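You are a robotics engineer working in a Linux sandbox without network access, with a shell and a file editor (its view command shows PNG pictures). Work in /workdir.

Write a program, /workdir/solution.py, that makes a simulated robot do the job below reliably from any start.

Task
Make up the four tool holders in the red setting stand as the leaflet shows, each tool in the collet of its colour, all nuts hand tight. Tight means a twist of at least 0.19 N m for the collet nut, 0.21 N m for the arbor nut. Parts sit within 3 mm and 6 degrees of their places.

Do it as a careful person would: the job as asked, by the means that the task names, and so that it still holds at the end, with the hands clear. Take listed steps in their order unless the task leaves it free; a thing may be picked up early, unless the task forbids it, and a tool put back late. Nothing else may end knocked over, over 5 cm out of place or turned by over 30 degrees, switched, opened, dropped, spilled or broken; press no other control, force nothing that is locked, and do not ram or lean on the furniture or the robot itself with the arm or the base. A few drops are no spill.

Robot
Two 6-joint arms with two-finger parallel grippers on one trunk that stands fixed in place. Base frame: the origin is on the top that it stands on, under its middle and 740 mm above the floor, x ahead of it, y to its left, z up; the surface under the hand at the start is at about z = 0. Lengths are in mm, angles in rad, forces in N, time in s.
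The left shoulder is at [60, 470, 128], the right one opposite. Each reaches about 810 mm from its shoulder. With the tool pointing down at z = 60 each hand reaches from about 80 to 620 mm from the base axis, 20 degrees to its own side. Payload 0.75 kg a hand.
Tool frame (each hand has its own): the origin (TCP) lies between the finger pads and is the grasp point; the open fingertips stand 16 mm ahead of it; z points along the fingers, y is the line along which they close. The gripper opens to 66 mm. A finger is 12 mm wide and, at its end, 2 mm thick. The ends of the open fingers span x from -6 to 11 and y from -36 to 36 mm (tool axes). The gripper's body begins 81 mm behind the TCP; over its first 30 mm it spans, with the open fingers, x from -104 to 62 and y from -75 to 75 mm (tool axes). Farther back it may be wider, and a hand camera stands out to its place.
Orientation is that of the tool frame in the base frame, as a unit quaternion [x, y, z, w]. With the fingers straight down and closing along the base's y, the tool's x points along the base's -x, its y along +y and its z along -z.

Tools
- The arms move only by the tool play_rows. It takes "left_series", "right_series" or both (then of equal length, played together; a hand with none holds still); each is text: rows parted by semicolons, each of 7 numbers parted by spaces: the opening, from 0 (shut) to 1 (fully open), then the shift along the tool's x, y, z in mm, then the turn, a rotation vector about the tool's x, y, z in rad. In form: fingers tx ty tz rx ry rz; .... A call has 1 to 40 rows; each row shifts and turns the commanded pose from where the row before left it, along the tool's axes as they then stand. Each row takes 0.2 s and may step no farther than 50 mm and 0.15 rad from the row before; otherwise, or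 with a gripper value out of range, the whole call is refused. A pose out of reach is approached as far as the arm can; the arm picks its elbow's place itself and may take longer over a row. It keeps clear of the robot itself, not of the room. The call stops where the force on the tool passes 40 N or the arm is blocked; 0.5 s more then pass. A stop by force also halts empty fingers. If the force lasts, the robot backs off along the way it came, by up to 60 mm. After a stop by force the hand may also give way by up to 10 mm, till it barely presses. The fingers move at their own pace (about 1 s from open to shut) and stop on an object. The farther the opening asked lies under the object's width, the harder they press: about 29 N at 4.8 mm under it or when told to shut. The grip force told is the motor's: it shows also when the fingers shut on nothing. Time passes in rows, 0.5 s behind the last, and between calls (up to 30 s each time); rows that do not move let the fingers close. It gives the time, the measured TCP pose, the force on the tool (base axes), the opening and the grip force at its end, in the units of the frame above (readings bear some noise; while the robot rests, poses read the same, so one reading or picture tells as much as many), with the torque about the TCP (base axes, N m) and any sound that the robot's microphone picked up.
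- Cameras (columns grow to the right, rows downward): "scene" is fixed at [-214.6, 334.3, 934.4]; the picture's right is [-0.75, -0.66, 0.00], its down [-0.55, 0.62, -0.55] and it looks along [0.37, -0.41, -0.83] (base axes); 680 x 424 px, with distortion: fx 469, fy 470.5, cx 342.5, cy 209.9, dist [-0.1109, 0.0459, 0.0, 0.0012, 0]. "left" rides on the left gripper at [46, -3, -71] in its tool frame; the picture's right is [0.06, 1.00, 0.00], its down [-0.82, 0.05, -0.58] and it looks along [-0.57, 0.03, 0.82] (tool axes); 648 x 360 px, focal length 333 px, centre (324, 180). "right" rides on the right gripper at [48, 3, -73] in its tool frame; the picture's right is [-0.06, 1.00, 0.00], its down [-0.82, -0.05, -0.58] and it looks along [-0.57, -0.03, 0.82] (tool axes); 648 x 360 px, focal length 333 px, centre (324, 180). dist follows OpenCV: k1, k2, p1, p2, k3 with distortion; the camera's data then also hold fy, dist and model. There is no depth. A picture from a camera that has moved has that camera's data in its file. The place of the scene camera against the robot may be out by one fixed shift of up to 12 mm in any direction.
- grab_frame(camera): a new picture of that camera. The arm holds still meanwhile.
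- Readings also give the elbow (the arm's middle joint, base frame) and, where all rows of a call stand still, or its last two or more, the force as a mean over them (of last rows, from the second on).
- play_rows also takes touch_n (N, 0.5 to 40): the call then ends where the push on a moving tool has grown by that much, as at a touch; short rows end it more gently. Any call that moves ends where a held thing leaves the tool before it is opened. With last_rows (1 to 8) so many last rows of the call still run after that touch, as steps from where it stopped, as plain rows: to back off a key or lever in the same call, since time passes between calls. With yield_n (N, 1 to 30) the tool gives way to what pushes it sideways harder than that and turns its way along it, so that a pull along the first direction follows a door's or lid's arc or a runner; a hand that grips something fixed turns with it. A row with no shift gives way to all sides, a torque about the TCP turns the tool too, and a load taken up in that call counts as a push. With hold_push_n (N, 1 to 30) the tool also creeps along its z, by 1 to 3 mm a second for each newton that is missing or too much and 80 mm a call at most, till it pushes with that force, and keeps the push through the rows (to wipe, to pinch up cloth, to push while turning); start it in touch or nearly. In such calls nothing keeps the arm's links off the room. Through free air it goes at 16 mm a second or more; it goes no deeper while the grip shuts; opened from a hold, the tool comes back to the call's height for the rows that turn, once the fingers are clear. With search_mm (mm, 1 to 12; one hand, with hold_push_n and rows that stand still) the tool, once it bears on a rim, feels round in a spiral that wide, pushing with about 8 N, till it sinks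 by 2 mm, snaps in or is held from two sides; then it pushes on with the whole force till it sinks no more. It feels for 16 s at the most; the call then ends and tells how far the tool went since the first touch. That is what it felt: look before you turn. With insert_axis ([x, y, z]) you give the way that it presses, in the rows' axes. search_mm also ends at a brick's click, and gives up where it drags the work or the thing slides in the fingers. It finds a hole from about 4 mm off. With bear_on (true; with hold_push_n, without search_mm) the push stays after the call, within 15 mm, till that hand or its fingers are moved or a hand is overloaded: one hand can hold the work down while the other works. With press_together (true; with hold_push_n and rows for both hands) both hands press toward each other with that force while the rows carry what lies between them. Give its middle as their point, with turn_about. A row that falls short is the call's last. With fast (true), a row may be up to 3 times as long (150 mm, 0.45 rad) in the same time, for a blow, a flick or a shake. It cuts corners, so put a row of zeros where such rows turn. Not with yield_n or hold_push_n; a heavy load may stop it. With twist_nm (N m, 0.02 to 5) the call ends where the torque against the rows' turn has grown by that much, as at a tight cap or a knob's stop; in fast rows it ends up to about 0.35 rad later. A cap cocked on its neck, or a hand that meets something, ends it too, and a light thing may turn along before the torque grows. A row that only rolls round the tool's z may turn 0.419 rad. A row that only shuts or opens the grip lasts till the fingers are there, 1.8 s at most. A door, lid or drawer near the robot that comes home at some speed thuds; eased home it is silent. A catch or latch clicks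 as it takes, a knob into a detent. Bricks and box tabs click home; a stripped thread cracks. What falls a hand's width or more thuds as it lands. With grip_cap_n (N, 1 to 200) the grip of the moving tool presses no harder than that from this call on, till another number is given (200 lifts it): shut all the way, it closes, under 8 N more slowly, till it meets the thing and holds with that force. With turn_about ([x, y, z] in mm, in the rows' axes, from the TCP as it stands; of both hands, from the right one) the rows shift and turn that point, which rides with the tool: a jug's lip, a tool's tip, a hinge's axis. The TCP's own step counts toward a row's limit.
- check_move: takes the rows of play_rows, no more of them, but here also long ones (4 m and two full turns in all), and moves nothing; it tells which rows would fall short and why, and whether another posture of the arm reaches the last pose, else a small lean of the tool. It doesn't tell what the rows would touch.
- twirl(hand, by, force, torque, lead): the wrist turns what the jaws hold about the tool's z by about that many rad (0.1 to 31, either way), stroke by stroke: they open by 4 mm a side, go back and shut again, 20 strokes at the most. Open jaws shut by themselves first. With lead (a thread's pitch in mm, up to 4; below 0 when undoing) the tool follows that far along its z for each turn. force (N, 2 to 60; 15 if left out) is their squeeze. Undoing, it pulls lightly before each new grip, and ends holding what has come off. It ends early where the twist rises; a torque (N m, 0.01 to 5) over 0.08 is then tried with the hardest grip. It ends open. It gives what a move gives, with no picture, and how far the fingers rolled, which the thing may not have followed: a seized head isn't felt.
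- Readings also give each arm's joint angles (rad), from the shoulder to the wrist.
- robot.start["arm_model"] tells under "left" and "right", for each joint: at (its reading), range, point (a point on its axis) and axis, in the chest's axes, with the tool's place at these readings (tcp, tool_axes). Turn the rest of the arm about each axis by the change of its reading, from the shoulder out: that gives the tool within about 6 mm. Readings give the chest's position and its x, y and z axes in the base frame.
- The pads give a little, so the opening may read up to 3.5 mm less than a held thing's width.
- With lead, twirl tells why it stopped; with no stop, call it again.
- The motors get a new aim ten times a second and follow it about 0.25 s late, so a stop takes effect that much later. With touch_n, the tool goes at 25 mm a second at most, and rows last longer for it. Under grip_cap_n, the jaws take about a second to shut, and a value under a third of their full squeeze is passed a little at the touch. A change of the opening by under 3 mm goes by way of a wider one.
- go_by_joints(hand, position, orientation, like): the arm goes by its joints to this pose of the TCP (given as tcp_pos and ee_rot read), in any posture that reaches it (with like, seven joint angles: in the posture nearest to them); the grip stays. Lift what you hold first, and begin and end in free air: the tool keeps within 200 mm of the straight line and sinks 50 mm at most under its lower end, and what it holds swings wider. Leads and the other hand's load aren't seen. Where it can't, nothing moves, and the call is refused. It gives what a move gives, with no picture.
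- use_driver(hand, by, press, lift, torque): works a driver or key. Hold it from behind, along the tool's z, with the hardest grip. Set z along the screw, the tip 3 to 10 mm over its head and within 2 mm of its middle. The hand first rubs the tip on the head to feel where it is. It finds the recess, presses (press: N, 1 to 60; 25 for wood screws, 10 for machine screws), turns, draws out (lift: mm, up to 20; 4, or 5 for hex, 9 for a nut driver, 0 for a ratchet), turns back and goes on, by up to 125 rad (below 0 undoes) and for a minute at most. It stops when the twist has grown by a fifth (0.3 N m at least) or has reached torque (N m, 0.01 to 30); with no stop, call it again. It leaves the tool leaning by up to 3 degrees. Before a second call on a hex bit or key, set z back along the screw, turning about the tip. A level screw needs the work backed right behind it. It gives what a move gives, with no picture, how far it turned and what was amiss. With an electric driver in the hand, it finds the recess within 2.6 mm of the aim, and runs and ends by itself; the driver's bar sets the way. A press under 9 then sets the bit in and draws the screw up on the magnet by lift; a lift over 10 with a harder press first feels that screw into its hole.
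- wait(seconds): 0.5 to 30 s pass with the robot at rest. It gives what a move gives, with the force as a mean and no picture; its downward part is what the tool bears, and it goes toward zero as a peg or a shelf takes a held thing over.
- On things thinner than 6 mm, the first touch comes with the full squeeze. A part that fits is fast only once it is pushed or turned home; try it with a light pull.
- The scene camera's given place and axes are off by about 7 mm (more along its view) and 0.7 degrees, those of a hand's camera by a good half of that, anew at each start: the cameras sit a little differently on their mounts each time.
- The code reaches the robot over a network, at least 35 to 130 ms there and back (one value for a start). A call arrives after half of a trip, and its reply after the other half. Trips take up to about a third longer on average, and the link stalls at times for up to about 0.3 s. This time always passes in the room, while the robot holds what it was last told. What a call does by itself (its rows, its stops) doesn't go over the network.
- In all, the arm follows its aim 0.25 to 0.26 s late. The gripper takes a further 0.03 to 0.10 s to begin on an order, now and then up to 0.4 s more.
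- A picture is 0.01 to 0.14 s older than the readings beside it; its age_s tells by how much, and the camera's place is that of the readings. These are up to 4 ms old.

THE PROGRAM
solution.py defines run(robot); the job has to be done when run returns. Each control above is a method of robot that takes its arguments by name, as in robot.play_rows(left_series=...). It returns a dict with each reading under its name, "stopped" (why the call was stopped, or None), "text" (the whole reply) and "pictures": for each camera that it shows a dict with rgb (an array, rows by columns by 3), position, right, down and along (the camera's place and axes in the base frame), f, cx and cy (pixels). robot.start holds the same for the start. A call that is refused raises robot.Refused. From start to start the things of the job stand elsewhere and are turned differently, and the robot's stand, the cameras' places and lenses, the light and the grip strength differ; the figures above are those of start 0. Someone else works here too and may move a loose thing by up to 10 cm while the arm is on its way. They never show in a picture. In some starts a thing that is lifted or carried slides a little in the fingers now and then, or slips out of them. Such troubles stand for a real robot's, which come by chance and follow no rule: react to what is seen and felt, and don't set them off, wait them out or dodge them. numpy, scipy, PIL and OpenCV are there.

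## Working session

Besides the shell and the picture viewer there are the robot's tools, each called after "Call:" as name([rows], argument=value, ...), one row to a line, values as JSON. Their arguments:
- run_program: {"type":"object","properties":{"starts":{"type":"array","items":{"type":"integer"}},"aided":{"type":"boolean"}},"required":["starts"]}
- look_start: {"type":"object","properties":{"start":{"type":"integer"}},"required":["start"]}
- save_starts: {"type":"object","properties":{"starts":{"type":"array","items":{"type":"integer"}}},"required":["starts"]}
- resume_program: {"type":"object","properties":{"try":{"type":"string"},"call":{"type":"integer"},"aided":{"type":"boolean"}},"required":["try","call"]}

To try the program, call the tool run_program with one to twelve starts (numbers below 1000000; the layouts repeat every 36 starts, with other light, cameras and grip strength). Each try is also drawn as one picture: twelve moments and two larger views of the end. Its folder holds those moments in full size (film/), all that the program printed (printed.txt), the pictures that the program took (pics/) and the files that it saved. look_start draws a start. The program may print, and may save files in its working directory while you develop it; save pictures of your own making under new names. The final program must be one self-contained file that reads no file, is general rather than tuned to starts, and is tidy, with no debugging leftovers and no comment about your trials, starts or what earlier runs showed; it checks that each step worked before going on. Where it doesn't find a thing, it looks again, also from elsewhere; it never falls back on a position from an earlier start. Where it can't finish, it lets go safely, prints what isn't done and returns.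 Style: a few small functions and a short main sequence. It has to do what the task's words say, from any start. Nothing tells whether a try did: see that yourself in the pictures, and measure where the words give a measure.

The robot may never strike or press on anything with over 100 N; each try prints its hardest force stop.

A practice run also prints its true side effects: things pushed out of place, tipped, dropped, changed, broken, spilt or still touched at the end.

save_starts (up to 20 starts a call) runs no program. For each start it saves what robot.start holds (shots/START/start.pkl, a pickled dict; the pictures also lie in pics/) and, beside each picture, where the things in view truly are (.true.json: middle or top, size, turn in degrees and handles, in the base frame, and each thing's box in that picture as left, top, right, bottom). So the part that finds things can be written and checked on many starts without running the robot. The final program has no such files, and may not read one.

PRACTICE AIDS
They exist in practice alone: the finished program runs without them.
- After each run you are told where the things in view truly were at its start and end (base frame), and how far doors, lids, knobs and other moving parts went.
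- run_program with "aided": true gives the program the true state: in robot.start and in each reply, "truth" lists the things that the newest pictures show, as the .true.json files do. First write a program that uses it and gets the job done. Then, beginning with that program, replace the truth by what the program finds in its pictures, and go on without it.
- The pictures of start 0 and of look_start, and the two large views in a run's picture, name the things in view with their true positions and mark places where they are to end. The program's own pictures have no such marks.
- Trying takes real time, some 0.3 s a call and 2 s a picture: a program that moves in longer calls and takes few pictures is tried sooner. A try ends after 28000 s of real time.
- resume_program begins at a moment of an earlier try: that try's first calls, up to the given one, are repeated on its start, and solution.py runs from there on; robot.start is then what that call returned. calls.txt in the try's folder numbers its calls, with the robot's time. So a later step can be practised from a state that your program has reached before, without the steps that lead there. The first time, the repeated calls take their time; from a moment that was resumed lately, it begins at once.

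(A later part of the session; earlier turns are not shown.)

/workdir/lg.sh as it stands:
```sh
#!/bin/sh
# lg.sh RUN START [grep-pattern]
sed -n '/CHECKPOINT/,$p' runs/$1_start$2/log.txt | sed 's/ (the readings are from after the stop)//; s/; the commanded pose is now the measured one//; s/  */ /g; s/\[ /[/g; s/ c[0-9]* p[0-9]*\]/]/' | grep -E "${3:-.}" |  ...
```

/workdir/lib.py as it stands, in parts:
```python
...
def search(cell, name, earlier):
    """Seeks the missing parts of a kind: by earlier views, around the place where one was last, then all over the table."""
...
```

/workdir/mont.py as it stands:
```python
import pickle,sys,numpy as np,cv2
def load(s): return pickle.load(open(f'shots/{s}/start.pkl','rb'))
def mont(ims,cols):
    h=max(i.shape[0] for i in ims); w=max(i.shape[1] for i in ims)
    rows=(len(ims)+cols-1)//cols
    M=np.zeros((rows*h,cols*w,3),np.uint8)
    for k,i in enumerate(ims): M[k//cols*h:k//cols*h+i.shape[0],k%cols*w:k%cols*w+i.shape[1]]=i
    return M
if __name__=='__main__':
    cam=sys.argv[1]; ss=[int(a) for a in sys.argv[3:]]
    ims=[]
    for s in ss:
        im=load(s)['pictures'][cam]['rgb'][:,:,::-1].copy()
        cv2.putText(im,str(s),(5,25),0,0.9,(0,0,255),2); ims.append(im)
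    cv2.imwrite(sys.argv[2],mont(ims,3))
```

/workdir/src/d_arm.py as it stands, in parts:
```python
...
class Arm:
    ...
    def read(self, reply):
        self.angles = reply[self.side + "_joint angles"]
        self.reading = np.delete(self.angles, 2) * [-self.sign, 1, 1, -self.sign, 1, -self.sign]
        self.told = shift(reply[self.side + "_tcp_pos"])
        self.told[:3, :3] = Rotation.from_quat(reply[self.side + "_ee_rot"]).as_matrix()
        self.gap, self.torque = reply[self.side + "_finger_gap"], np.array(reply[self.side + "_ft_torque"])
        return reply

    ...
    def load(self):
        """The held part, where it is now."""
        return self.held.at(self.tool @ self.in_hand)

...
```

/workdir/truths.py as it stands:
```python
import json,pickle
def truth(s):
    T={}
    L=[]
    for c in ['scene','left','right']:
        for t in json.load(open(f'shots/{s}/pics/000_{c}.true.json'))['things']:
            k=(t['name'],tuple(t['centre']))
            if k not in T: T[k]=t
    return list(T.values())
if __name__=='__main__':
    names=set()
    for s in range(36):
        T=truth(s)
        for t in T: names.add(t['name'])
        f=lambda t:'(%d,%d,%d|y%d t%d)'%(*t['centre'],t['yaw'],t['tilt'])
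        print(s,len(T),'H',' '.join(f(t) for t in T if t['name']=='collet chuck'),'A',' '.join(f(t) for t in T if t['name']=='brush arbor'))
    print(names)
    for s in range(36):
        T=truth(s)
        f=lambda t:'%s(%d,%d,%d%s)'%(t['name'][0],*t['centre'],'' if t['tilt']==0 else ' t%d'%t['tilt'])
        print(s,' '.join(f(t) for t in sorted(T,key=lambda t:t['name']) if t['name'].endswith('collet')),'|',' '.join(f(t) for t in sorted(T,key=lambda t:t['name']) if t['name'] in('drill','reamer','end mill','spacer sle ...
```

Call:
run_program(starts=[9,13,14,15,16,17], aided=true)

```text
start 9: the program ran to its end; ended at 1289 s after 1199 calls; force stops 0; side effects: none; picture: runs/023_start9/film.png
truly, at the start (base frame, mm): collet chuck middle [384.0, 229.0, 22.0], turned -100.0 degrees; yellow collet middle [422.0, 55.0, 17.0], turned 177.0 degrees; drill middle [413.0, -292.0, 56.0], turned -87.0 degrees; collet chuck middle [445.0, 205.0, 23.0], turned -66.0 degrees; blue collet middle [496.0, -177.0, 17.0], turned -154.0 degrees; reamer middle [406.0, -148.0, 58.0], turned -87.0 degrees; collet chuck middle [271.0, 404.0, 22.0], turned -111.0 degrees; green collet middle [379.0, 153.0, 18.0], turned 16.0 degrees; end mill middle [410.0, -220.0, 50.0], turned -87.0 degrees; brush arbor middle [504.0, 511.0, 22.0], turned 76.0 degrees; spacer sleeve middle [202.0, -130.0, 32.0], turned -87.0 degrees; deburring brush middle [206.0, -200.0, 31.0], turned -87.0 degrees; brush washer middle [209.0, -273.0, 29.0], turned -87.0 degrees; collet nut middle [287.0, -154.0, 35.0], turned -87.0 degrees; collet nut middle [290.0, -226.0, 35.0], turned -87.0 degrees; collet nut middle [341.0, -304.0, 35.0], turned -134.0 degrees
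truly, at the end (base frame, mm): collet chuck middle [295.0, 173.0, 77.0], turned -89.0 degrees; yellow collet middle [295.0, 257.0, 135.0], turned 180.0 degrees; drill middle [140.0, 194.0, 4.0], turned 30.0 degrees; collet chuck middle [295.0, 88.0, 77.0], turned -91.0 degrees; blue collet middle [295.0, 172.0, 135.0], turned 122.0 degrees; reamer middle [406.0, -148.0, 58.0], turned -87.0 degrees; collet chuck middle [295.0, 258.0, 77.0], turned 89.0 degrees; end mill middle [410.0, -220.0, 50.0], turned -87.0 degrees; brush arbor middle [295.0, 2.0, 91.0], turned -89.0 degrees; spacer sleeve middle [202.0, -130.0, 32.0], turned -87.0 degrees; deburring brush middle [206.0, -200.0, 31.0], turned -87.0 degrees; brush washer middle [209.0, -273.0, 29.0], turned -87.0 degrees; collet nut middle [286.0, -154.0, 35.0], turned -87.0 degrees; collet nut middle [290.0, -226.0, 35.0], turned -87.0 degrees; collet nut middle [341.0, -304.0, 35.0], turned -134.0 degrees; arbor nut middle [226.0, -332.0, 31.0], turned -165.0 degrees
Starting over: the chuck was not where it had been
Starting over: the drill cannot be given as it is held
Putting down: the drill does not go in
Starting over: the drill was not where it had been
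Starting over: there is no way to take the drill
Starting over: there is no way to take the drill
Starting over: there is no way to take the drill
Starting over: there is no way to take the drill
Starting over: there is no way to take the drill
Starting over: there is no way to take the drill
Starting over: there is no way to take the drill
Starting over: there is no way to take the drill
GAVE UP the drill could not be fitted ('drill', 0)

start 13: the program ran to its end; ended at 1458 s after 1501 calls; force stops 0; side effects: none; picture: runs/023_start13/film.png
truly, at the start (base frame, mm): collet chuck middle [192.0, 109.0, 21.0], turned 38.0 degrees; yellow collet middle [414.0, 15.0, 17.0], turned -2.0 degrees; drill middle [453.0, -367.0, 56.0], turned -90.0 degrees; collet chuck middle [214.0, 234.0, 22.0], turned -121.0 degrees; blue collet middle [176.0, -291.0, 17.0], turned 60.0 degrees; reamer middle [453.0, -223.0, 58.0], turned -90.0 degrees; collet chuck middle [399.0, 250.0, 22.0], turned 41.0 degrees; green collet middle [108.0, -174.0, 17.0], turned 144.0 degrees; end mill middle [453.0, -295.0, 50.0], turned -90.0 degrees; brush arbor middle [427.0, 381.0, 22.0], turned -82.0 degrees; spacer sleeve middle [250.0, -195.0, 32.0], turned -90.0 degrees; deburring brush middle [250.0, -265.0, 31.0], turned -90.0 degrees; brush washer middle [250.0, -338.0, 29.0], turned -90.0 degrees; collet nut middle [333.0, -223.0, 35.0], turned -90.0 degrees; collet nut middle [333.0, -295.0, 35.0], turned -90.0 degrees; collet nut middle [353.0, -362.0, 35.0], turned -121.0 degrees
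truly, at the end (base frame, mm): collet chuck middle [295.0, 73.0, 77.0], turned -91.0 degrees; drill middle [295.0, 157.0, 166.0], turned -170.0 degrees; collet chuck middle [295.0, -13.0, 77.0], turned -91.0 degrees; blue collet middle [295.0, 73.0, 135.0], turned 87.0 degrees; reamer middle [295.0, 73.0, 168.0], turned -50.0 degrees; collet chuck middle [295.0, 158.0, 77.0], turned 89.0 degrees; end mill middle [295.0, -13.0, 160.0], turned -50.0 degrees; brush arbor middle [295.0, -97.0, 91.0], turned -91.0 degrees; spacer sleeve middle [295.0, -97.0, 126.0], turned -136.0 degrees; deburring brush middle [295.0, -97.0, 141.0], turned -76.0 degrees; brush washer middle [295.0, -97.0, 152.0], turned -76.0 degrees; collet nut middle [295.0, 158.0, 142.0], turned 165.0 degrees; collet nut middle [295.0, 73.0, 142.0], turned 164.0 degrees; collet nut middle [295.0, -13.0, 142.0], turned 81.0 degrees; arbor nut middle [295.0, -97.0, 164.0], turned 98.0 degrees; holder carrier middle [311.0, 364.0, 40.0], turned -89.0 degrees
Starting over: the left arm was stopped on its way

start 14: the program ran to its end; ended at 1866 s after 1822 calls; force stops 0; side effects: none; picture: runs/023_start14/film.png
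truly, at the start (base frame, mm): collet chuck middle [172.0, 172.0, 22.0], turned -172.0 degrees; yellow collet middle [366.0, 140.0, 17.0], turned 82.0 degrees; drill middle [412.0, -304.0, 56.0], turned -85.0 degrees; collet chuck middle [347.0, 524.0, 22.0], turned 80.0 degrees; blue collet middle [618.0, -168.0, 17.0], turned 46.0 degrees; reamer middle [399.0, -161.0, 58.0], turned -85.0 degrees; collet chuck middle [460.0, 566.0, 22.0], turned 20.0 degrees; green collet middle [146.0, -159.0, 17.0], turned 79.0 degrees; end mill middle [406.0, -232.0, 50.0], turned -85.0 degrees; brush arbor middle [324.0, 443.0, 22.0], turned 117.0 degrees; spacer sleeve middle [220.0, -160.0, 32.0], turned -2.0 degrees; deburring brush middle [201.0, -221.0, 31.0], turned -85.0 degrees; brush washer middle [208.0, -294.0, 29.0], turned -85.0 degrees; collet nut middle [279.0, -151.0, 35.0], turned 179.0 degrees; collet nut middle [286.0, -243.0, 35.0], turned -85.0 degrees; collet nut middle [293.0, -315.0, 35.0], turned -85.0 degrees
truly, at the end (base frame, mm): collet chuck middle [295.0, 88.0, 77.0], turned 89.0 degrees; drill middle [295.0, 258.0, 166.0], turned 29.0 degrees; collet chuck middle [295.0, 257.0, 77.0], turned -91.0 degrees; blue collet middle [295.0, 173.0, 135.0], turned 29.0 degrees; reamer middle [295.0, 173.0, 168.0], turned 179.0 degrees; collet chuck middle [295.0, 173.0, 77.0], turned -91.0 degrees; green collet middle [295.0, 88.0, 135.0], turned 149.0 degrees; end mill middle [295.0, 88.0, 160.0], turned 141.0 degrees; brush arbor middle [295.0, 3.0, 91.0], turned -91.0 degrees; spacer sleeve middle [295.0, 3.0, 126.0], turned -5.0 degrees; deburring brush middle [295.0, 2.0, 141.0], turned -78.0 degrees; brush washer middle [295.0, 2.0, 152.0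], turned -82.0 degrees; collet nut middle [295.0, 88.0, 142.0], turned -9.0 degrees; collet nut middle [295.0, 257.0, 142.0], turned 133.0 degrees; collet nut middle [295.0, 173.0, 142.0], turned 71.0 degrees; arbor nut middle [295.0, 3.0, 164.0], turned 97.0 degrees
Starting over: the left hand was stopped
Starting over: the yellow collet has slipped out
Starting over: the drill cannot be given as it is held
Putting down: there is no place for the drill
Starting over: the drill cannot be given as it is held
Putting down: there is no place for the drill
Starting over: the drill cannot be given as it is held
Putting down: there is no place for the drill

start 15: the program ran to its end; ended at 1442 s after 1374 calls; force stops 0; side effects: none; picture: runs/023_start15/film.png
truly, at the start (base frame, mm): collet chuck middle [396.0, 278.0, 22.0], turned 101.0 degrees; yellow collet middle [402.0, -322.0, 17.0], turned 40.0 degrees; drill middle [453.0, -567.0, 56.0], turned -90.0 degrees; collet chuck middle [295.0, 259.0, 22.0], turned -26.0 degrees; blue collet middle [390.0, -243.0, 17.0], turned -19.0 degrees; reamer middle [453.0, -423.0, 58.0], turned -90.0 degrees; collet chuck middle [173.0, -175.0, 22.0], turned -119.0 degrees; green collet middle [175.0, -615.0, 17.0], turned 11.0 degrees; end mill middle [453.0, -495.0, 50.0], turned -90.0 degrees; brush arbor middle [240.0, 67.0, 22.0], turned 127.0 degrees; spacer sleeve middle [250.0, -395.0, 32.0], turned -90.0 degrees; deburring brush middle [250.0, -465.0, 31.0], turned -90.0 degrees; brush washer middle [250.0, -538.0, 29.0], turned -90.0 degrees; collet nut middle [333.0, -423.0, 35.0], turned -90.0 degrees; collet nut middle [333.0, -495.0, 35.0], turned -90.0 degrees; collet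 nut middle [363.0, -556.0, 35.0], turned 96.0 degrees
truly, at the end (base frame, mm): collet chuck middle [295.0, -128.0, 77.0], turned 89.0 degrees; yellow collet middle [295.0, -43.0, 135.0], turned 58.0 degrees; drill middle [295.0, -43.0, 166.0], turned -17.0 degrees; collet chuck middle [295.0, -43.0, 77.0], turned 89.0 degrees; blue collet middle [295.0, -129.0, 135.0], turned 2.0 degrees; reamer middle [295.0, -128.0, 168.0], turned -50.0 degrees; collet chuck middle [295.0, -212.0, 77.0], turned -91.0 degrees; green collet middle [295.0, -212.0, 135.0], turned 68.0 degrees; end mill middle [295.0, -212.0, 160.0], turned -46.0 degrees; brush arbor middle [295.0, -298.0, 91.0], turned -91.0 degrees; deburring brush middle [295.0, -298.0, 141.0], turned -54.0 degrees; brush washer middle [295.0, -298.0, 152.0], turned -49.0 degrees; collet nut middle [295.0, -128.0, 142.0], turned 89.0 degrees; collet nut middle [295.0, -212.0, 142.0], turned 97.0 degrees; collet nut middle [295.0, -43.0, 142.0], turned -71.0 degrees; arbor nut middle [295.0, -298.0, 164.0], turned 129.0 degrees

start 16: the program ran to its end; ended at 1377 s after 1140 calls; force stops 0; side effects: none; picture: runs/023_start16/film.png
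truly, at the start (base frame, mm): collet chuck middle [246.0, 248.0, 22.0], turned -60.0 degrees; yellow collet middle [199.0, -242.0, 17.0], turned 3.0 degrees; drill middle [468.0, -492.0, 56.0], turned -82.0 degrees; collet chuck middle [344.0, 410.0, 22.0], turned 38.0 degrees; blue collet middle [90.0, -283.0, 17.0], turned 158.0 degrees; reamer middle [448.0, -350.0, 58.0], turned -82.0 degrees; collet chuck middle [391.0, 38.0, 22.0], turned 138.0 degrees; green collet middle [412.0, -108.0, 17.0], turned -133.0 degrees; brush arbor middle [474.0, 353.0, 22.0], turned -40.0 degrees; spacer sleeve middle [270.0, -346.0, 32.0], turned -57.0 degrees; deburring brush middle [263.0, -421.0, 31.0], turned 53.0 degrees; brush washer middle [263.0, -492.0, 29.0], turned -82.0 degrees; collet nut middle [329.0, -366.0, 35.0], turned -82.0 degrees; collet nut middle [339.0, -438.0, 35.0], turned -82.0 degrees; collet nut middle [412.0, -454.0, 35.0], turned -115.0 degrees; arbor nut middle [436.0, -527.0, 31.0], turned -83.0 degrees
truly, at the end (base frame, mm): collet chuck middle [246.0, 248.0, 22.0], turned -60.0 degrees; yellow collet middle [199.0, -242.0, 17.0], turned 3.0 degrees; drill middle [468.0, -492.0, 56.0], turned -82.0 degrees; collet chuck middle [344.0, 410.0, 22.0], turned 38.0 degrees; blue collet middle [90.0, -283.0, 17.0], turned 158.0 degrees; reamer middle [448.0, -350.0, 58.0], turned -82.0 degrees; collet chuck middle [391.0, 38.0, 22.0], turned 138.0 degrees; green collet middle [412.0, -108.0, 17.0], turned -133.0 degrees; end mill middle [458.0, -421.0, 50.0], turned -82.0 degrees; brush arbor middle [474.0, 353.0, 22.0], turned -40.0 degrees; spacer sleeve middle [270.0, -346.0, 32.0], turned -57.0 degrees; deburring brush middle [263.0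, -421.0, 31.0], turned 53.0 degrees; brush washer middle [263.0, -492.0, 29.0], turned -82.0 degrees; collet nut middle [329.0, -366.0, 35.0], turned -82.0 degrees; collet nut middle [339.0, -438.0, 35.0], turned -82.0 degrees; collet nut middle [412.0, -454.0, 35.0], turned -115.0 degrees
Starting over: the arbor was not where it had been
Starting over: the arbor is not to be found
Starting over: the arbor is not to be found
Starting over: the arbor is not to be found
Starting over: the arbor is not to be found
Starting over: the arbor is not to be found
Starting over: the arbor is not to be found
Starting over: the arbor is not to be found
Starting over: the arbor is not to be found
Starting over: the arbor is not to be found
GAVE UP the arbor could not be fitted ('arbor', 3)

start 17: the program ran to its end; ended at 1397 s after 1416 calls; force stops 0; side effects: none; picture: runs/023_start17/film.png
truly, at the start (base frame, mm): collet chuck middle [131.0, 285.0, 22.0], turned -98.0 degrees; yellow collet middle [333.0, -611.0, 17.0], turned 176.0 degrees; drill middle [421.0, -488.0, 56.0], turned -91.0 degrees; collet chuck middle [437.0, 231.0, 22.0], turned -96.0 degrees; blue collet middle [179.0, -585.0, 17.0], turned 140.0 degrees; reamer middle [423.0, -344.0, 58.0], turned -91.0 degrees; collet chuck middle [416.0, -24.0, 22.0], turned 168.0 degrees; green collet middle [413.0, -120.0, 17.0], turned 171.0 degrees; end mill middle [422.0, -416.0, 50.0], turned -91.0 degrees; brush arbor middle [162.0, 41.0, 22.0], turned 55.0 degrees; spacer sleeve middle [220.0, -313.0, 32.0], turned -91.0 degrees; deburring brush middle [220.0, -383.0, 31.0], turned -91.0 degrees; brush washer middle [219.0, -456.0, 29.0], turned -91.0 degrees; collet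 nut middle [303.0, -342.0, 35.0], turned -91.0 degrees; collet nut middle [343.0, -410.0, 35.0], turned -15.0 degrees; collet nut middle [301.0, -486.0, 35.0], turned -91.0 degrees
truly, at the end (base frame, mm): collet chuck middle [295.0, 58.0, 77.0], turned -91.0 degrees; yellow collet middle [295.0, 58.0, 135.0], turned -90.0 degrees; drill middle [295.0, 58.0, 166.0], turned -32.0 degrees; collet chuck middle [295.0, -28.0, 77.0], turned -91.0 degrees; blue collet middle [295.0, -28.0, 135.0], turned -148.0 degrees; reamer middle [295.0, -28.0, 168.0], turned -77.0 degrees; collet chuck middle [295.0, -113.0, 77.0], turned 89.0 degrees; green collet middle [295.0, -114.0, 135.0], turned 179.0 degrees; end mill middle [295.0, -114.0, 160.0], turned -51.0 degrees; brush arbor middle [295.0, -198.0, 91.0], turned -91.0 degrees; spacer sleeve middle [295.0, -198.0, 126.0], turned -136.0 degrees; deburring brush middle [295.0, -198.0, 141.0], turned -68.0 degrees; brush washer middle [295.0, -198.0, 152.0], turned -84.0 degrees; collet nut middle [295.0, 58.0, 142.0], turned 90.0 degrees; collet nut middle [295.0, -28.0, 142.0], turned 173.0 degrees; collet nut middle [295.0, -113.0, 142.0], turned 34.0 degrees
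Starting over: the right hand was stopped
Starting over: the right hand was stopped
Starting over: the right hand was stopped
Starting over: the right hand was stopped
```

```bash
cd /workdir; for s in 9 13 14 15 16 17; do echo "== $s"; ./lg.sh 023 $s "TROUBLE|CHECK|SOUND|wider|not in|SEARCH|gone|tighten|felt|holder .* lead|END" 190 | grep -v "no way to take\|not to be found" | head -48; done
```

```text
== 9
[151.3] CHECKPOINT survey call 145
[188.6] holder chuck lead -0.13 [263.24 402.43 21.8 ]
[188.6] holder chuck lead -0.14 [378.85 229.35 22.56]
[188.6] holder chuck lead -0.20 [437.73 205.37 22.84]
[188.6] SEARCH arbor
[611.5] SEARCH chuck
[619.7] TROUBLE the chuck was not where it had been
[1108.5] TROUBLE the drill cannot be given as it is held
[1119.1] felt in [7.63 2.31 -0.46]
[1119.1] not in [7.77 1.77 -0.46]
[1142.2] felt in [6.36 6.95 13.1 ]
[1142.2] not in [6.83 6.49 13.1 ]
[1167.7] felt in [8.17 5.09 9.85]
[1167.7] not in [8.51 4.5 9.85]
[1169.4] TROUBLE in recover the drill does not go in
[1189.4] SEARCH drill
[1216.9] SEARCH drill
[1223.9] TROUBLE the drill was not where it had been
[1289.2] END cpu 283
== 13
[141.0] CHECKPOINT survey call 141
[192.9] holder arbor lead 0.19 [419.79 383.13 22.23]
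[192.9] holder chuck lead -0.13 [185.5 108.46 21.69]
[192.9] holder chuck lead -0.16 [209.41 234.66 21.81]
[192.9] SEARCH reamer
[219.3] SEARCH chuck
[563.3] TROUBLE the left arm was stopped on its way
[646.2] not in [-0.28 2.5 24.83]
[788.6] not in [2.05 1.48 34.39]
[959.7] tighten [0. 0.13 0.33 0.2 0.27 0.24 0.34 0.41 0.59] gap 41.1
[1115.7] tighten [0. 0.11 0.06 0.31 0.4 0.56] gap 41.1
[1231.4] tighten [0. 0.08 0.2 0.19 0.46] gap 40.9
[1309.9] wider 0.37 -> 0.53
[1448.5] tighten [0. 0.07 0.26 0.24 0.22 0.04 0.29 0.38 0.45 0.5 ] gap 30.0
[1458.0] END cpu 183
== 14
[143.8] CHECKPOINT survey call 136
[186.8] holder arbor lead 0.21 [324.7 443.99 22.05]
[186.8] holder chuck lead -0.14 [459.68 567.47 22.06]
[186.8] holder chuck lead -0.16 [175.85 170.4 22.63]
[186.8] holder chuck lead -0.22 [347.89 522.92 22.7 ]
[350.9] TROUBLE the left hand was stopped
[355.7] SEARCH chuck
[510.3] TROUBLE the yellow collet has slipped out
[514.7] SEARCH yellow collet
[746.6] TROUBLE the drill cannot be given as it is held
[749.8] TROUBLE in recover there is no place for the drill
[781.0] SEARCH drill
[820.4] TROUBLE the drill cannot be given as it is held
[823.4] TROUBLE in recover there is no place for the drill
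[845.5] SEARCH drill
[882.6] TROUBLE the drill cannot be given as it is held
[885.8] TROUBLE in recover there is no place for the drill
[908.6] SEARCH drill
[1249.7] tighten [0. 0.13 0.42 0.42 0.76] gap 41.3
[1403.7] tighten [0. 0.11 0.42 0.49] gap 42.0
[1562.8] tighten [0. 0.04 0.06 0.17 0.45] gap 40.8
[1639.3] felt in [-0.12 0.11 -0.15]
[1658.1] felt in [-0.15 -2.35 1.02]
[1855.0] tighten [0. 0.15 0.27 0.24 -0.02 0.15 0.16 0.22 0.24 0.31 0.35 0.4 0.41 0.44 0.42 0.41] gap 30.4
[1865.7] END cpu 174
== 15
[167.1] CHECKPOINT survey call 152
[217.6] holder arbor lead 0.08 [243.88 68.62 21.81]
[217.6] holder chuck lead -0.10 [297.93 261.22 22.53]
[217.6] holder chuck lead -0.11 [181.31 -173.8 22.36]
[217.6] holder chuck lead -0.20 [398.2 280.51 22.41]
[217.6] SEARCH reamer
[640.0] wider 0.35 -> 0.36
[704.2] wider 0.41 -> 0.41
[935.5] tighten [0. 0.11 0.29 0.47] gap 41.0
[1061.1] tighten [0. 0.09 0.41 0.43 0.28 0.3 0.29 0.4 0.41 0.45] gap 40.5
[1181.4] tighten [0. 0.12 0.38 0.57] gap 41.2
[1271.2] wider 0.33 -> 0.38
[1275.7] wider 0.38 -> 0.46
[1431.9] tighten [0. 0.1 0.32 0.31 0.28 0.21 0.14 0.18 0.23 0.3 0.35 0.35 0.49] gap 30.3
[1441.7] END cpu 168
== 16
[144.3] CHECKPOINT survey call 136
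[186.7] holder chuck lead -0.02 [247.43 247.03 22.63]
[186.7] holder chuck lead -0.04 [390.76 34.89 22.65]
[186.7] holder chuck lead -0.21 [347.44 408.42 22.63]
[186.7] SEARCH arbor
[570.4] SEARCH arbor
[801.3] TROUBLE the arbor was not where it had been
[815.6] SEARCH arbor
[1068.1] SEARCH arbor
[1376.7] END cpu 479
== 17
[158.4] CHECKPOINT survey call 141
[201.5] holder arbor lead 0.18 [164.94 41.14 22.13]
[201.5] holder chuck lead -0.12 [418.74 -23.35 22.9 ]
[201.5] holder chuck lead -0.17 [437.69 234.15 22.68]
[201.5] holder chuck lead -0.19 [130.97 285.27 22.72]
[546.3] CHECK right hand would fall short: row 4 (row 4: the arm would meet the robot's body; short by 7.0 mm and 0.0 rad; no clear posture reaches the last pose from here; it does with the 
[546.3] TROUBLE the right hand was stopped
[556.9] CHECK right hand would fall short: row 4 (row 4: the arm would meet the robot's body; short by 5.0 mm and 0.0 rad; no clear posture reaches the last pose from here; it does with the 
[556.9] TROUBLE the right hand was stopped
[569.1] CHECK right hand would fall short: row 3, 4 (row 3: the arm would meet the robot's body; short by 4.0 mm and 0.0 rad; no clear posture reaches the last pose from here; it does with t
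[569.1] TROUBLE the right hand was stopped
[589.7] CHECK right hand would fall short: row 4 (row 4: the arm would meet the robot's body; short by 7.0 mm and 0.0 rad; no clear posture reaches the last pose from here; it does with the 
[589.7] TROUBLE the right hand was stopped
[906.0] tighten [0. 0.17 0.7 ] gap 41.2
[1033.2] tighten [0. 0.13 0.43 0.71] gap 41.4
[1155.3] tighten [0. 0.11 0.33 0.22 0.09 0.11 0.36 0.51] gap 40.8
[1242.3] wider 0.37 -> 0.51
[1387.1] tighten [0. 0.05 0.47] gap 30.1
[1396.7] END cpu 146
```

```bash
cd /workdir; ./lg.sh 023 9 "" 170 | sed -n '/PLAN drill/,$p' | grep -v "settle" | head -64; echo; ./lg.sh 023 14 "" 170 | sed -n '/PLAN drill/,$p' | grep -v "settle" | head -24
```

```text
[1098.5] PLAN drill cost 5.2 take 1.0 from [407.47 -289.04 55.42] to [289.16 87.46 118. ] [0. 0. 1.]
[1102.2] look drill pic [163, 164] match 0.53 [0.76 -1.88 0.08] at [408.2 -291.12 8.01] [0. 0. 1.]
[1106.6] gripped drill right h 74 tilt 24 gap 6.3
[1108.5] load drill pic 165 share 0.71 gap 6.4 [-0.04 -4.65 0.02 0.59 0.06 -0.31]
[1108.5] believed [409.77 -290.74 109.96] tilt 4.7
[1108.5] TRUE drill [413.0, -292.0, 110.0] yaw -80.0 tilt 1 [63.0, 158.0]
[1108.5] TROUBLE the drill cannot be given as it is held
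[1112.9] load drill pic 166 share 0.69 gap 6.4 [-0.02 0.48 0.01 -0.12 0.04 0.1 ]
[1112.9] believed [410.39 -290.45 100.73] tilt 0.5
[1112.9] TRUE drill [414.0, -291.0, 101.0] yaw -85.0 tilt 4 [53.0, 149.0]
[1112.9] target share 0.15 [0.69 -0.01 0.09]
[1116.3] slid to 9 [4.3 2.41 14.66]
[1119.1] CALL play_rows ['hold_push_n', 'search_mm', 'insert_axis'] stopped stopped in row 3 (right hand): it sank and bears again, or is held from two sides | the right 
[1119.1] felt in [7.63 2.31 -0.46]
[1119.1] not in [7.77 1.77 -0.46]
[1119.1] TRUE drill [417.0, -290.0, 56.0] yaw -80.0 tilt 6 [8.0, 103.0]
[1122.8] load drill pic 167 share 0.68 gap 6.8 [-0.02 2.77 0. -0. -0.07 -0.66]
[1122.8] believed [408.29 -290.63 101.92] tilt 2.6
[1122.8] TRUE drill [411.0, -292.0, 102.0] yaw -80.0 tilt 10 [54.0, 150.0]
[1122.8] target share 0.01 [0.01 -0.02 0. ]
[1125.4] slid to 9 [3.27 3.11 14.91]
[1142.2] CALL play_rows ['hold_push_n', 'search_mm', 'insert_axis'] stopped None | the right tool went since the first touch: [2.4, 4.0, -2.7] F[0.6, -1.8, 7.4] T[-0.19, 
[1142.2] felt in [6.36 6.95 13.1 ]
[1142.2] not in [6.83 6.49 13.1 ]
[1142.2] TRUE drill [416.0, -286.0, 71.0] yaw -75.0 tilt 13 [23.0, 118.0]
[1145.7] load drill pic 168 share 0.55 gap 6.9 [0.33 6.97 -0.18 -0.54 -0.19 0.1 ]
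[1145.7] believed [405.63 -290.61 100.78] tilt 7.2
[1145.7] TRUE drill [410.0, -292.0, 102.0] yaw -75.0 tilt 14 [55.0, 149.0]
[1147.1] load drill pic 169 share 0.58 gap 6.9 [0.1 0.17 -0.05 -0.21 0.08 -0.24]
[1147.1] believed [409.24 -289.35 101.02] tilt 0.4
[1147.1] TRUE drill [413.0, -290.0, 102.0] yaw -75.0 tilt 7 [54.0, 150.0]
[1147.1] target share 0.00 [0. 0. 0.]
[1149.6] slid to 10 [3.34 0.51 13.7 ]
[1150.9] slid to 4 [6.91 1.88 12.61]
[1167.7] CALL play_rows ['hold_push_n', 'search_mm', 'insert_axis'] stopped None | the right tool went since the first touch: [1.6, 3.8, -3.1] F[-0.1, -2.8, 7.1] T[-0.12,
[1167.7] felt in [8.17 5.09 9.85]
[1167.7] not in [8.51 4.5 9.85]
[1167.7] TRUE drill [419.0, -287.0, 70.0] yaw -76.0 tilt 14 [22.0, 117.0]
[1169.4] TROUBLE in recover the drill does not go in
[1189.4] SEARCH drill
[1197.8] follow up drill 0.61 [132.06 191.83 3.85]
[1203.0] found drill 0.52 [84.64 187.57 51.16] [0.75 -0.41 -0.52]
[1209.9] look drill pic [173] match 0.00 [1.39 0.98 0.54] at [48.43 206.58 74.43] [0.79 -0.38 -0.48]
[1212.8] look drill pic [174] match 0.00 [0.04 0.04 -0.02] at [48.94 207. 75.68] [0.75 -0.41 -0.52]
[1216.9] look drill pic [175] match 0.00 [3.12 5.31 1.26] at [50.5 209.56 76.7 ] [0.78 -0.35 -0.51]
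[1216.9] TRUE drill [140.0, 194.0, 4.0] yaw 30.0 tilt 90 [-1.0, 9.0]
[1216.9] SEARCH drill
[1216.9] follow up drill 0.39 [131.6 191.98 3.08]
[1223.9] found drill 0.48 [130.62 192. 3.26] [0.53 -0.85 -0.02]
[1223.9] TROUBLE the drill was not where it had been
[1233.4] look drill pic [178] match 0.48 [-0.12 -0.22 -0.38] at [105.51 232.16 4.08] [0.53 -0.85 -0.03]
[1233.4] TRUE drill [140.0, 194.0, 4.0] yaw 30.0 tilt 90 [-1.0, 9.0]
[1233.4] TROUBLE there is no way to take the drill
[1240.3] look drill pic [179] match 0.46 [0.12 0.05 -0.35] at [105.51 232.11 4.21] [0.53 -0.85 -0.04]
[1240.3] TRUE drill [140.0, 194.0, 4.0] yaw 30.0 tilt 90 [-1.0, 9.0]
[1240.3] TROUBLE there is no way to take the drill
[1247.1] look drill pic [180] match 0.48 [0.43 -0.17 -0.01] at [105.78 231.83 4.33] [0.53 -0.85 -0.04]
[1247.1] TRUE drill [140.0, 194.0, 4.0] yaw 30.0 tilt 90 [-1.0, 9.0]
[1247.1] TROUBLE there is no way to take the drill
[1253.6] look drill pic [181] match 0.48 [0.01 0.91 -0.02] at [105.65 232.66 4.3 ] [0.54 -0.84 -0.04]
[1253.6] TRUE drill [140.0, 194.0, 4.0] yaw 30.0 tilt 90 [-1.0, 9.0]
[1253.6] TROUBLE there is no way to take the drill
[1260.4] look drill pic [182] match 0.50 [0.56 -0.65 -0.37] at [106.04 231.89 4.08] [0.54 -0.84 -0.04]
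[1260.4] TRUE drill [140.0, 194.0, 4.0] yaw 30.0 tilt 90 [-1.0, 9.0]

[729.8] PLAN drill cost 15.8 take 7.0 from [419.86 -303.94 55.48] to [297.2 257.57 118. ] [0. 0. 1.]
[740.4] look drill pic [100, 101] match 0.66 [-1.27 1.33 -0.79] at [418.84 -302.7 7.19] [-0.01 0. 1. ]
[744.5] gripped drill right h 62 tilt 90 gap 6.5
[746.6] load drill pic 102 share 0.63 gap 6.5 [-0.03 8.08 -0.08 -1.55 0.08 -0.16]
[746.6] believed [418.86 -302.55 107.08] tilt 8.1
[746.6] TRUE drill [412.0, -302.0, 109.0] yaw -85.0 tilt 1 [62.0, 157.0]
[746.6] TROUBLE the drill cannot be given as it is held
[749.8] TROUBLE in recover there is no place for the drill
[781.0] SEARCH drill
[789.6] follow up drill 0.47 [132.77 -15.41 3.89]
[800.0] found drill 0.49 [129.94 -11.44 3.23] [0.84 0.55 -0.01]
[808.6] look drill pic [107] match 0.51 [0.86 0.23 -0.44] at [89.81 -35.22 2.74] [0.86 0.51 0. ]
[808.6] TRUE drill [126.0, -8.0, 4.0] yaw 120.0 tilt 90 [-1.0, 9.0]
[808.6] PLAN drill cost 13.5 take 6.6 from [130.79 -11.21 2.79] to [297.2 257.57 118. ] [0. 0. 1.]
[814.5] look drill pic [107, 108] match 0.43 [-0.9 1.9 1.43] at [88.86 -33.11 1.66] [0.86 0.5 0.05]
[818.5] gripped drill left h 62 tilt 90 gap 6.4
[820.4] load drill pic 109 share 0.68 gap 6.4 [-0.01 7.06 0.07 0.68 0.07 0.34]
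[820.4] believed [124.78 -13.57 60.26] tilt 94.1
[820.4] TRUE drill [122.0, -11.0, 57.0] yaw 119.0 tilt 90 [53.0, 62.0]
[820.4] TROUBLE the drill cannot be given as it is held
[823.4] TROUBLE in recover there is no place for the drill
[845.5] SEARCH drill
[851.0] follow up drill 0.72 [119.94 9.94 2.92]
[862.7] found drill 0.55 [120.58 12.41 2.4 ] [0.85 0.52 0.04]
```

```bash
cd /workdir; cat > t45.py <<'E'
import re,glob,sys
for d in sorted(glob.glob('runs/02[0-9]_start*')):
    L=open(d+'/log.txt').read().split('\n'); 
    for i,l in enumerate(L):
        m=re.search(r'gripped (drill|reamer|end mill) (\w+) h (\S+) tilt (\S+) gap (\S+)',l)
        if m:
            out=[]
            for j in range(i+1,min(i+14,len(L))):
                k=re.search(r'load .* pic (\d+) share (\S+) gap \S+ \[\s*(\S+)\s+(\S+)\s+(\S+)\s+(\S+)\s+(\S+)\s+([^\s\]]+)',L[j])
                if k:
                    t=re.search(r'tilt (\S+)',L[j+2]); b=re.search(r'tilt (\S+)',L[j+1])
                    out.append('p%s s%s swing %s dx %s dz %s bel %s true %s'%(k[1],k[2],k[4],k[6],k[8],b and b[1],t and t[1]))
                if 'gripped' in L[j] or len(out)==2: break
            print(d[5:],m[1][:5],m[2][0],'t'+m[4],' | '.join(out))
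E
python t45.py
```

```text
021_start0 reame r t24 p82 s0.81 swing -2.38 dx 1.55 dz 0.13 bel 2.2 true 1 | p83 s0.79 swing 0.13 dx 0.07 dz -0.08 bel 0.2 true 2
021_start1 drill r t24 p88 s0.73 swing -2.02 dx 0.62 dz 0.24 bel 1.5 true 1 | p89 s0.75 swing 0.3 dx -0.03 dz 0.1 bel 0.4 true 1
021_start1 reame r t0 p95 s0.77 swing -1.7 dx 0.58 dz 0.96 bel 1.9 true 1 | p96 s0.78 swing 0.19 dx -0.01 dz 0.05 bel 0.2 true 1
021_start1 end m r t0 p100 s0.78 swing -1.02 dx -0.09 dz 0.58 bel 0.5 true 0 | p101 s0.69 swing -0.1 dx 0.23 dz 0.12 bel 0.4 true 1
021_start11 drill r t24 p92 s0.70 swing -4.57 dx -0.05 dz -0.78 bel 5.9 true 0 | p93 s0.50 swing 1.48 dx -0.15 dz -0.44 bel 1.5 true 6
021_start11 reame r t0 p97 s0.63 swing -2.48 dx 1.17 dz 0.53 bel 1.5 true 2 | p98 s0.65 swing 0.23 dx 0.35 dz -0.23 bel 0.3 true 1
021_start11 end m r t0 p102 s0.57 swing 0.16 dx -1.11 dz -0.18 bel 4.2 true 4 | p103 s0.53 swing 0.1 dx -0.13 dz 0.09 bel 0.6 true 1
022_start3 reame r t-48 p65 s0.47 swing 0.29 dx 0.29 dz 0.27 bel 1.0 true 0 | p66 s0.48 swing -0.03 dx 0.02 dz -0.2 bel 0.1 true 1
023_start13 drill r t-48 p97 s0.66 swing 2.81 dx -0.37 dz 0.08 bel 3.8 true 0 | p98 s0.69 swing -8.11 dx -0.26 dz -0.19 bel 8.5 true 4
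023_start13 reame r t24 p104 s0.74 swing -1.64 dx -0.47 dz 0.26 bel 1.4 true 0 | p105 s0.79 swing 1.42 dx -0.48 dz -0.21 bel 1.4 true 2
023_start13 end m r t0 p109 s0.69 swing -1.28 dx 0.61 dz 0.74 bel 1.5 true 0 | p110 s0.63 swing 0.15 dx 0.14 dz -0.18 bel 0.3 true 1
023_start14 drill r t90 p102 s0.63 swing 8.08 dx -1.55 dz -0.16 bel 8.1 true 1
023_start14 drill l t90 p109 s0.68 swing 7.06 dx 0.68 dz 0.34 bel 94.1 true 90
023_start14 drill l t90 p115 s0.62 swing 7.71 dx 0.12 dz 0.39 bel 97.6 true 90
023_start14 drill l t90 p121 s0.66 swing 2.21 dx 1.62 dz 1.11 bel 91.8 true 90 | p122 s0.70 swing 0.1 dx 0.08 dz 0.32 bel 0.1 true 2
023_start14 drill l t0 p126 s0.77 swing -0.67 dx -1.63 dz -1.48 bel 0.7 true 0 | p127 s0.78 swing -0.23 dx 0.32 dz -0.43 bel 0.5 true 0
023_start14 reame r t-48 p131 s0.66 swing 0.27 dx -0.18 dz 0.09 bel 0.6 true 0 | p132 s0.63 swing 0.14 dx -0.15 dz 0. bel 0.3 true 1
023_start14 end m r t-36 p136 s0.62 swing -3.86 dx -0.39 dz -0.37 bel 3.4 true 1 | p137 s0.73 swing 2.09 dx -0.06 dz 0.03 bel 1.8 true 3
023_start15 drill r t0 p102 s0.53 swing -1.84 dx -0.18 dz 0.27 bel 1.3 true 1 | p103 s0.76 swing -0.17 dx 0.33 dz 0.56 bel 1.1 true 1
023_start15 reame r t0 p107 s0.62 swing -0.78 dx -0. dz 0.57 bel 0.8 true 1 | p108 s0.74 swing 0.23 dx -0.16 dz 0.33 bel 0.7 true 1
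023_start15 end m r t0 p112 s0.58 swing -1.42 dx 0.33 dz 0.84 bel 1.2 true 1 | p113 s0.62 swing -0.31 dx 0.16 dz -0.21 bel 0.4 true 0
023_start17 drill r t24 p89 s0.73 swing -0.15 dx -1.44 dz -0.57 bel 2.1 true 2 | p90 s0.75 swing 1.58 dx -0.24 dz -0.47 bel 1.8 true 2
023_start17 reame r t0 p94 s0.69 swing -0. dx -0.71 dz -0.72 bel 1.1 true 0 | p95 s0.72 swing 0.06 dx -0.04 dz 0.64 bel 0.5 true 1
023_start17 end m r t0 p99 s0.73 swing 0.02 dx 0.05 dz 0.97 bel 1.6 true 0 | p100 s0.73 swing 0.37 dx -0.38 dz 0.48 bel 1.3 true 2
023_start9 drill r t24 p165 s0.71 swing -4.65 dx 0.59 dz -0.31 bel 4.7 true 1 | p166 s0.69 swing 0.48 dx -0.12 dz 0.1 bel 0.5 true 4
```

```bash
cd /workdir; ./lg.sh 023 14 "" 170 | awk -F'[][]' '($2>325 && $2<375) || ($2>495 && $2<545)' | head -70; echo; ./lg.sh 023 13 "" 170 | awk -F'[][]' '($2>545 && $2<575) || ($2>635 && $2<660)'; grep -A3 wider runs/023_start1[357]/log.txt | grep load | cut -c1-150
```

```text
[326.6] look chuck pic [49] match 0.62 [0.56 -0.2 -1.1 ] at [298.63 87.2 82.9 ] [0.02 0. 1. ]
[326.6] TRUE collet chuck [295.0, 87.0, 77.0] yaw 91.0 tilt 0 [14.0, 140.0]
[326.6] SEAT chuck [0.28 -0.38 -1.1 ] tilt 1.4
[326.6] DONE chuck 2
[335.3] look chuck pic [50] match 0.59 [-2.17 0.96 -0.13] at [346.84 531.04 22.35] [0.15 0.99 -0.03]
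[335.3] TRUE collet chuck [346.0, 524.0, 22.0] yaw 79.0 tilt 90 [0.0, 43.0]
[335.3] PLAN chuck cost 9.1 take 5.6 from [345.73 523.88 22.57] to [297.77 172.57 99. ] [0. 0. 1.]
[343.8] look chuck pic [51] match 0.54 [0.68 -0.33 -0.57] at [347.8 530.67 22.13] [0.19 0.98 0.02]
[343.8] look chuck pic [50, 51] match 0.56 [0.79 0.49 -0.21] at [347.77 531.51 22.36] [0.17 0.98 -0. ]
[345.2] settle 1 [0.01 0.34 0.64]
[346.8] settle 1 [-1. -0.11 -1.37]
[348.5] gripped chuck left h 10 tilt -40 gap 45.1
[350.9] CALL play_rows [] stopped stopped in row 6 (left hand): the held thing left the tool | F[-1.1, -1.0, -0.6] T[0.01, -0.03, 0.04] gap 0.0
[350.9] TROUBLE the left hand was stopped
[355.7] SEARCH chuck
[359.8] follow up chuck 0.54 [349.83 531.74 26.63]
[366.7] found chuck 0.55 [348.87 518.88 22.24] [0.16 0.99 -0. ]
[497.7] look chuck pic [68] match 0.62 [0.65 -0.19 0.26] at [297.29 256.69 84.26] [0.02 -0.01 1. ]
[497.7] TRUE collet chuck [295.0, 257.0, 77.0] yaw -91.0 tilt 0 [14.0, 140.0]
[497.7] SEAT chuck [0.09 -0.88 0.26] tilt 1.1
[497.7] DONE chuck 0
[500.7] look yellow collet pic [69] match 0.67 [0.46 -1.6 0.23] at [368.87 139.24 0.16] [-0. 0. 1.]
[500.7] TRUE yellow collet [366.0, 140.0, 17.0] yaw 82.0 tilt 0 [0.0, 34.0]
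[500.7] PLAN yellow collet cost 1.5 take 1.1 from [368.86 139.28 17.06] to [297.2 257.57 125. ] [0. 0. 1.]
[504.2] look yellow collet pic [70] match 0.75 [-0.6 1.56 0.02] at [368.27 140.8 0.17] [-0. 0. 1.]
[504.2] look yellow collet pic [69, 70] match 0.51 [-0.73 1.48 0.52] at [368.14 140.72 0.68] [-0. 0. 1.]
[505.6] settle 1 [0.03 0.09 -0.7 ]
[507.1] settle 1 [0.19 0.36 -0.31]
[508.4] gripped yellow collet left h 31 tilt -12 gap 23.9
[510.3] TROUBLE the yellow collet has slipped out
[511.1] CALL play_rows [] stopped stopped in row 1 (left hand): the held thing left the tool | F[0.8, -0.5, 0.6] T[0.04, 0.03, -0.03] gap 0.2
[514.7] SEARCH yellow collet
[535.5] follow up yellow collet 0.55 [427.73 18.36 13.1 ]

[546.2] load arbor pic 75 share 0.76 gap 45.2 [0.04 -0.11 0.05 -0.04 -0.02 0.22]
[546.2] believed [292.26 -99.54 173.28] tilt 0.9
[546.2] TRUE brush arbor [294.0, -101.0, 174.0] yaw -38.0 tilt 1 [96.0, 251.0]
[546.2] target share 0.38 [-0.68 0.09 0.1 ]
[548.2] settle 2 [1.55 -1.05 0.83]
[550.5] settle 2 [-0.8 1.04 -2.67]
[550.5] load arbor pic 76 share 0.74 gap 45.2 [0.01 0.07 0.01 0.01 -0. -0.04]
[550.5] believed [292.24 -96. 143.1 ] tilt 0.3
[550.5] TRUE brush arbor [294.0, -98.0, 144.0] yaw -31.0 tilt 0 [67.0, 221.0]
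[553.4] settle 2 [0.38 0.67 0.64]
[553.4] put at [-0.3 0.82 0.73]
[553.4] TRUE brush arbor [295.0, -97.0, 107.0] yaw -30.0 tilt 0 [30.0, 184.0]
[555.1] let go [1.88 -0.66 5.58]
[563.3] CALL play_rows [] stopped None | left hand out of reach, approached as far as the arm can: row 21 (row 21: the arm is stretched; short by 31.0 mm and 0.052 rad) F
[563.3] TROUBLE the left arm was stopped on its way
[566.8] CALL play_rows [] stopped None | left hand out of reach, approached as far as the arm can: row 2 (row 2: the arm is stretched; short by 11.0 mm and 0.0 rad) F[0.2
[635.8] load blue collet pic 86 share 0.61 gap 23.6 [-0.11 -1.02 0.01 -0.91 0.07 2.1 ]
[635.8] believed [183.55 -290.32 72.68] tilt 1.4
[635.8] TRUE blue collet [180.0, -290.0, 72.0] yaw 59.0 tilt 1 [55.0, 90.0]
[639.3] load blue collet pic 87 share 0.73 gap 23.6 [-0.09 0.19 0.02 0.1 -0. 0.09]
[639.3] believed [291.56 72.23 163.41] tilt 4.9
[639.3] TRUE blue collet [295.0, 70.0, 163.0] yaw 83.0 tilt 4 [145.0, 181.0]
[639.3] target share 0.40 [0.34 2.02 0.01]
[646.2] settle 8 [-0.65 0.47 6.17]
[646.2] not in [-0.28 2.5 24.83]
[646.2] TRUE blue collet [294.0, 73.0, 166.0] yaw 83.0 tilt 3 [148.0, 184.0]
[648.0] load blue collet pic 88 share 0.72 gap 23.6 [-0.04 0.04 0.01 -0.05 -0.02 0.06]
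[648.0] believed [292.26 73.29 164.67] tilt 5.2
[648.0] TRUE blue collet [296.0, 71.0, 164.0] yaw 83.0 tilt 4 [146.0, 183.0]
[648.0] target share 0.40 [0.51 2.16 -0.22]
[651.5] settle 4 [-0.52 -0.13 1.34]
[652.5] slid to 10 [-0.7 0.35 6.41]
[653.5] slid to 0 [-0.52 0.74 2.3 ]
[653.5] put at [0.02 2.91 2.08]
[653.5] TRUE blue collet [295.0, 74.0, 143.0] yaw 83.0 tilt 1 [126.0, 160.0]
[655.2] let go [-0.02 0.99 -0.94]
[659.0] look blue collet pic [89] match 0.74 [-0.38 0.29 2.38] at [291.06 73.48 120.38] [0.01 0. 1. ]
[659.0] TRUE blue collet [295.0, 73.0, 135.0] yaw 84.0 tilt 0 [118.0, 152.0]
[659.0] SEAT blue collet [-0.52 0.25 2.38] tilt 0.5
[659.0] DONE blue collet 1
runs/023_start13/log.txt-[1309.9 c1363 p150] load washer pic 149 share 0.53 gap 33.8 [-0.37  3.8  -0.    0.09  0.05 -3.12]
runs/023_start15/log.txt-[ 640.0 c566 p89] load yellow collet pic 88 share 0.35 gap 24.0 [ 0.09 -0.08  0.    0.2   0.04 -0.4 ]
runs/023_start15/log.txt-[ 704.2 c654 p98] load green collet pic 97 share 0.41 gap 24.0 [ 0.13 -0.86  0.    0.25  0.11  1.26]
runs/023_start15/log.txt-[1271.2 c1225 p143] load washer pic 142 share 0.38 gap 33.7 [ 0.55  7.72 -0.05 -4.88 -0.09  2.67]
runs/023_start15/log.txt-[1275.7 c1229 p144] load washer pic 143 share 0.46 gap 33.7 [-0.78 -4.43 -0.14  5.35  0.08 -5.73]
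runs/023_start17/log.txt-[1242.3 c1269 p135] load washer pic 134 share 0.51 gap 34.3 [-0.31  3.43  0.13 -0.04  0.08 -2.93]
```

```bash
cd /workdir; cat > t46.py <<'E'
from off import *
import sys
for f in glob.glob('runs/02[1-9]_start*/mov.pkl'):
    M=pickle.load(open(f,'rb'))
    for i,(side,q0,path,cmd,q1,bias,free,held) in enumerate(M):
        if np.abs(cmd-q1).max()>0.2 and np.abs(q1-q0).max()>1e-9:
            print(f[5:16],i,side,'from',q0,'to',path[-1],'got',q1,len(path)); print('   min',path.min(0),'max',path.max(0))
E
python t46.py; python - <<'E'
import pickle
s=pickle.load(open('/workdir/shots/0/start.pkl','rb')); print(s['arm_model']['left']['range'])
E
```

```text
021_start11 142 left from [-1.49  0.54  1.5   1.53  1.3   1.18] to [-0.01 -0.55  1.45  0.03  1.76  1.18] got [-0.   -0.51  0.82  0.14  1.79  1.31] 30
   min [-1.47 -0.55  0.58  0.03  1.31  1.18] max [-0.01  0.49  1.45  1.5   1.91  1.32]
023_start13 140 left from [-1.48  0.75  0.89  1.03  1.31  1.6 ] to [-0.01 -0.54  1.45 -0.01  1.71  1.48] got [-0.95 -0.36  0.54  0.96  1.73  1.58] 31
   min [-1.46 -0.54  0.53 -0.01  1.36  1.48] max [-0.01  0.72  1.45  1.    1.86  1.67]
[[-3.05433, 3.05433], [-1.81514, 1.22173], [0.0, 0.0], [0.03491, 3.10669], [-3.05433, 3.05433], [-1.8326, 2.19911], [-3.05433, 3.05433]]
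```

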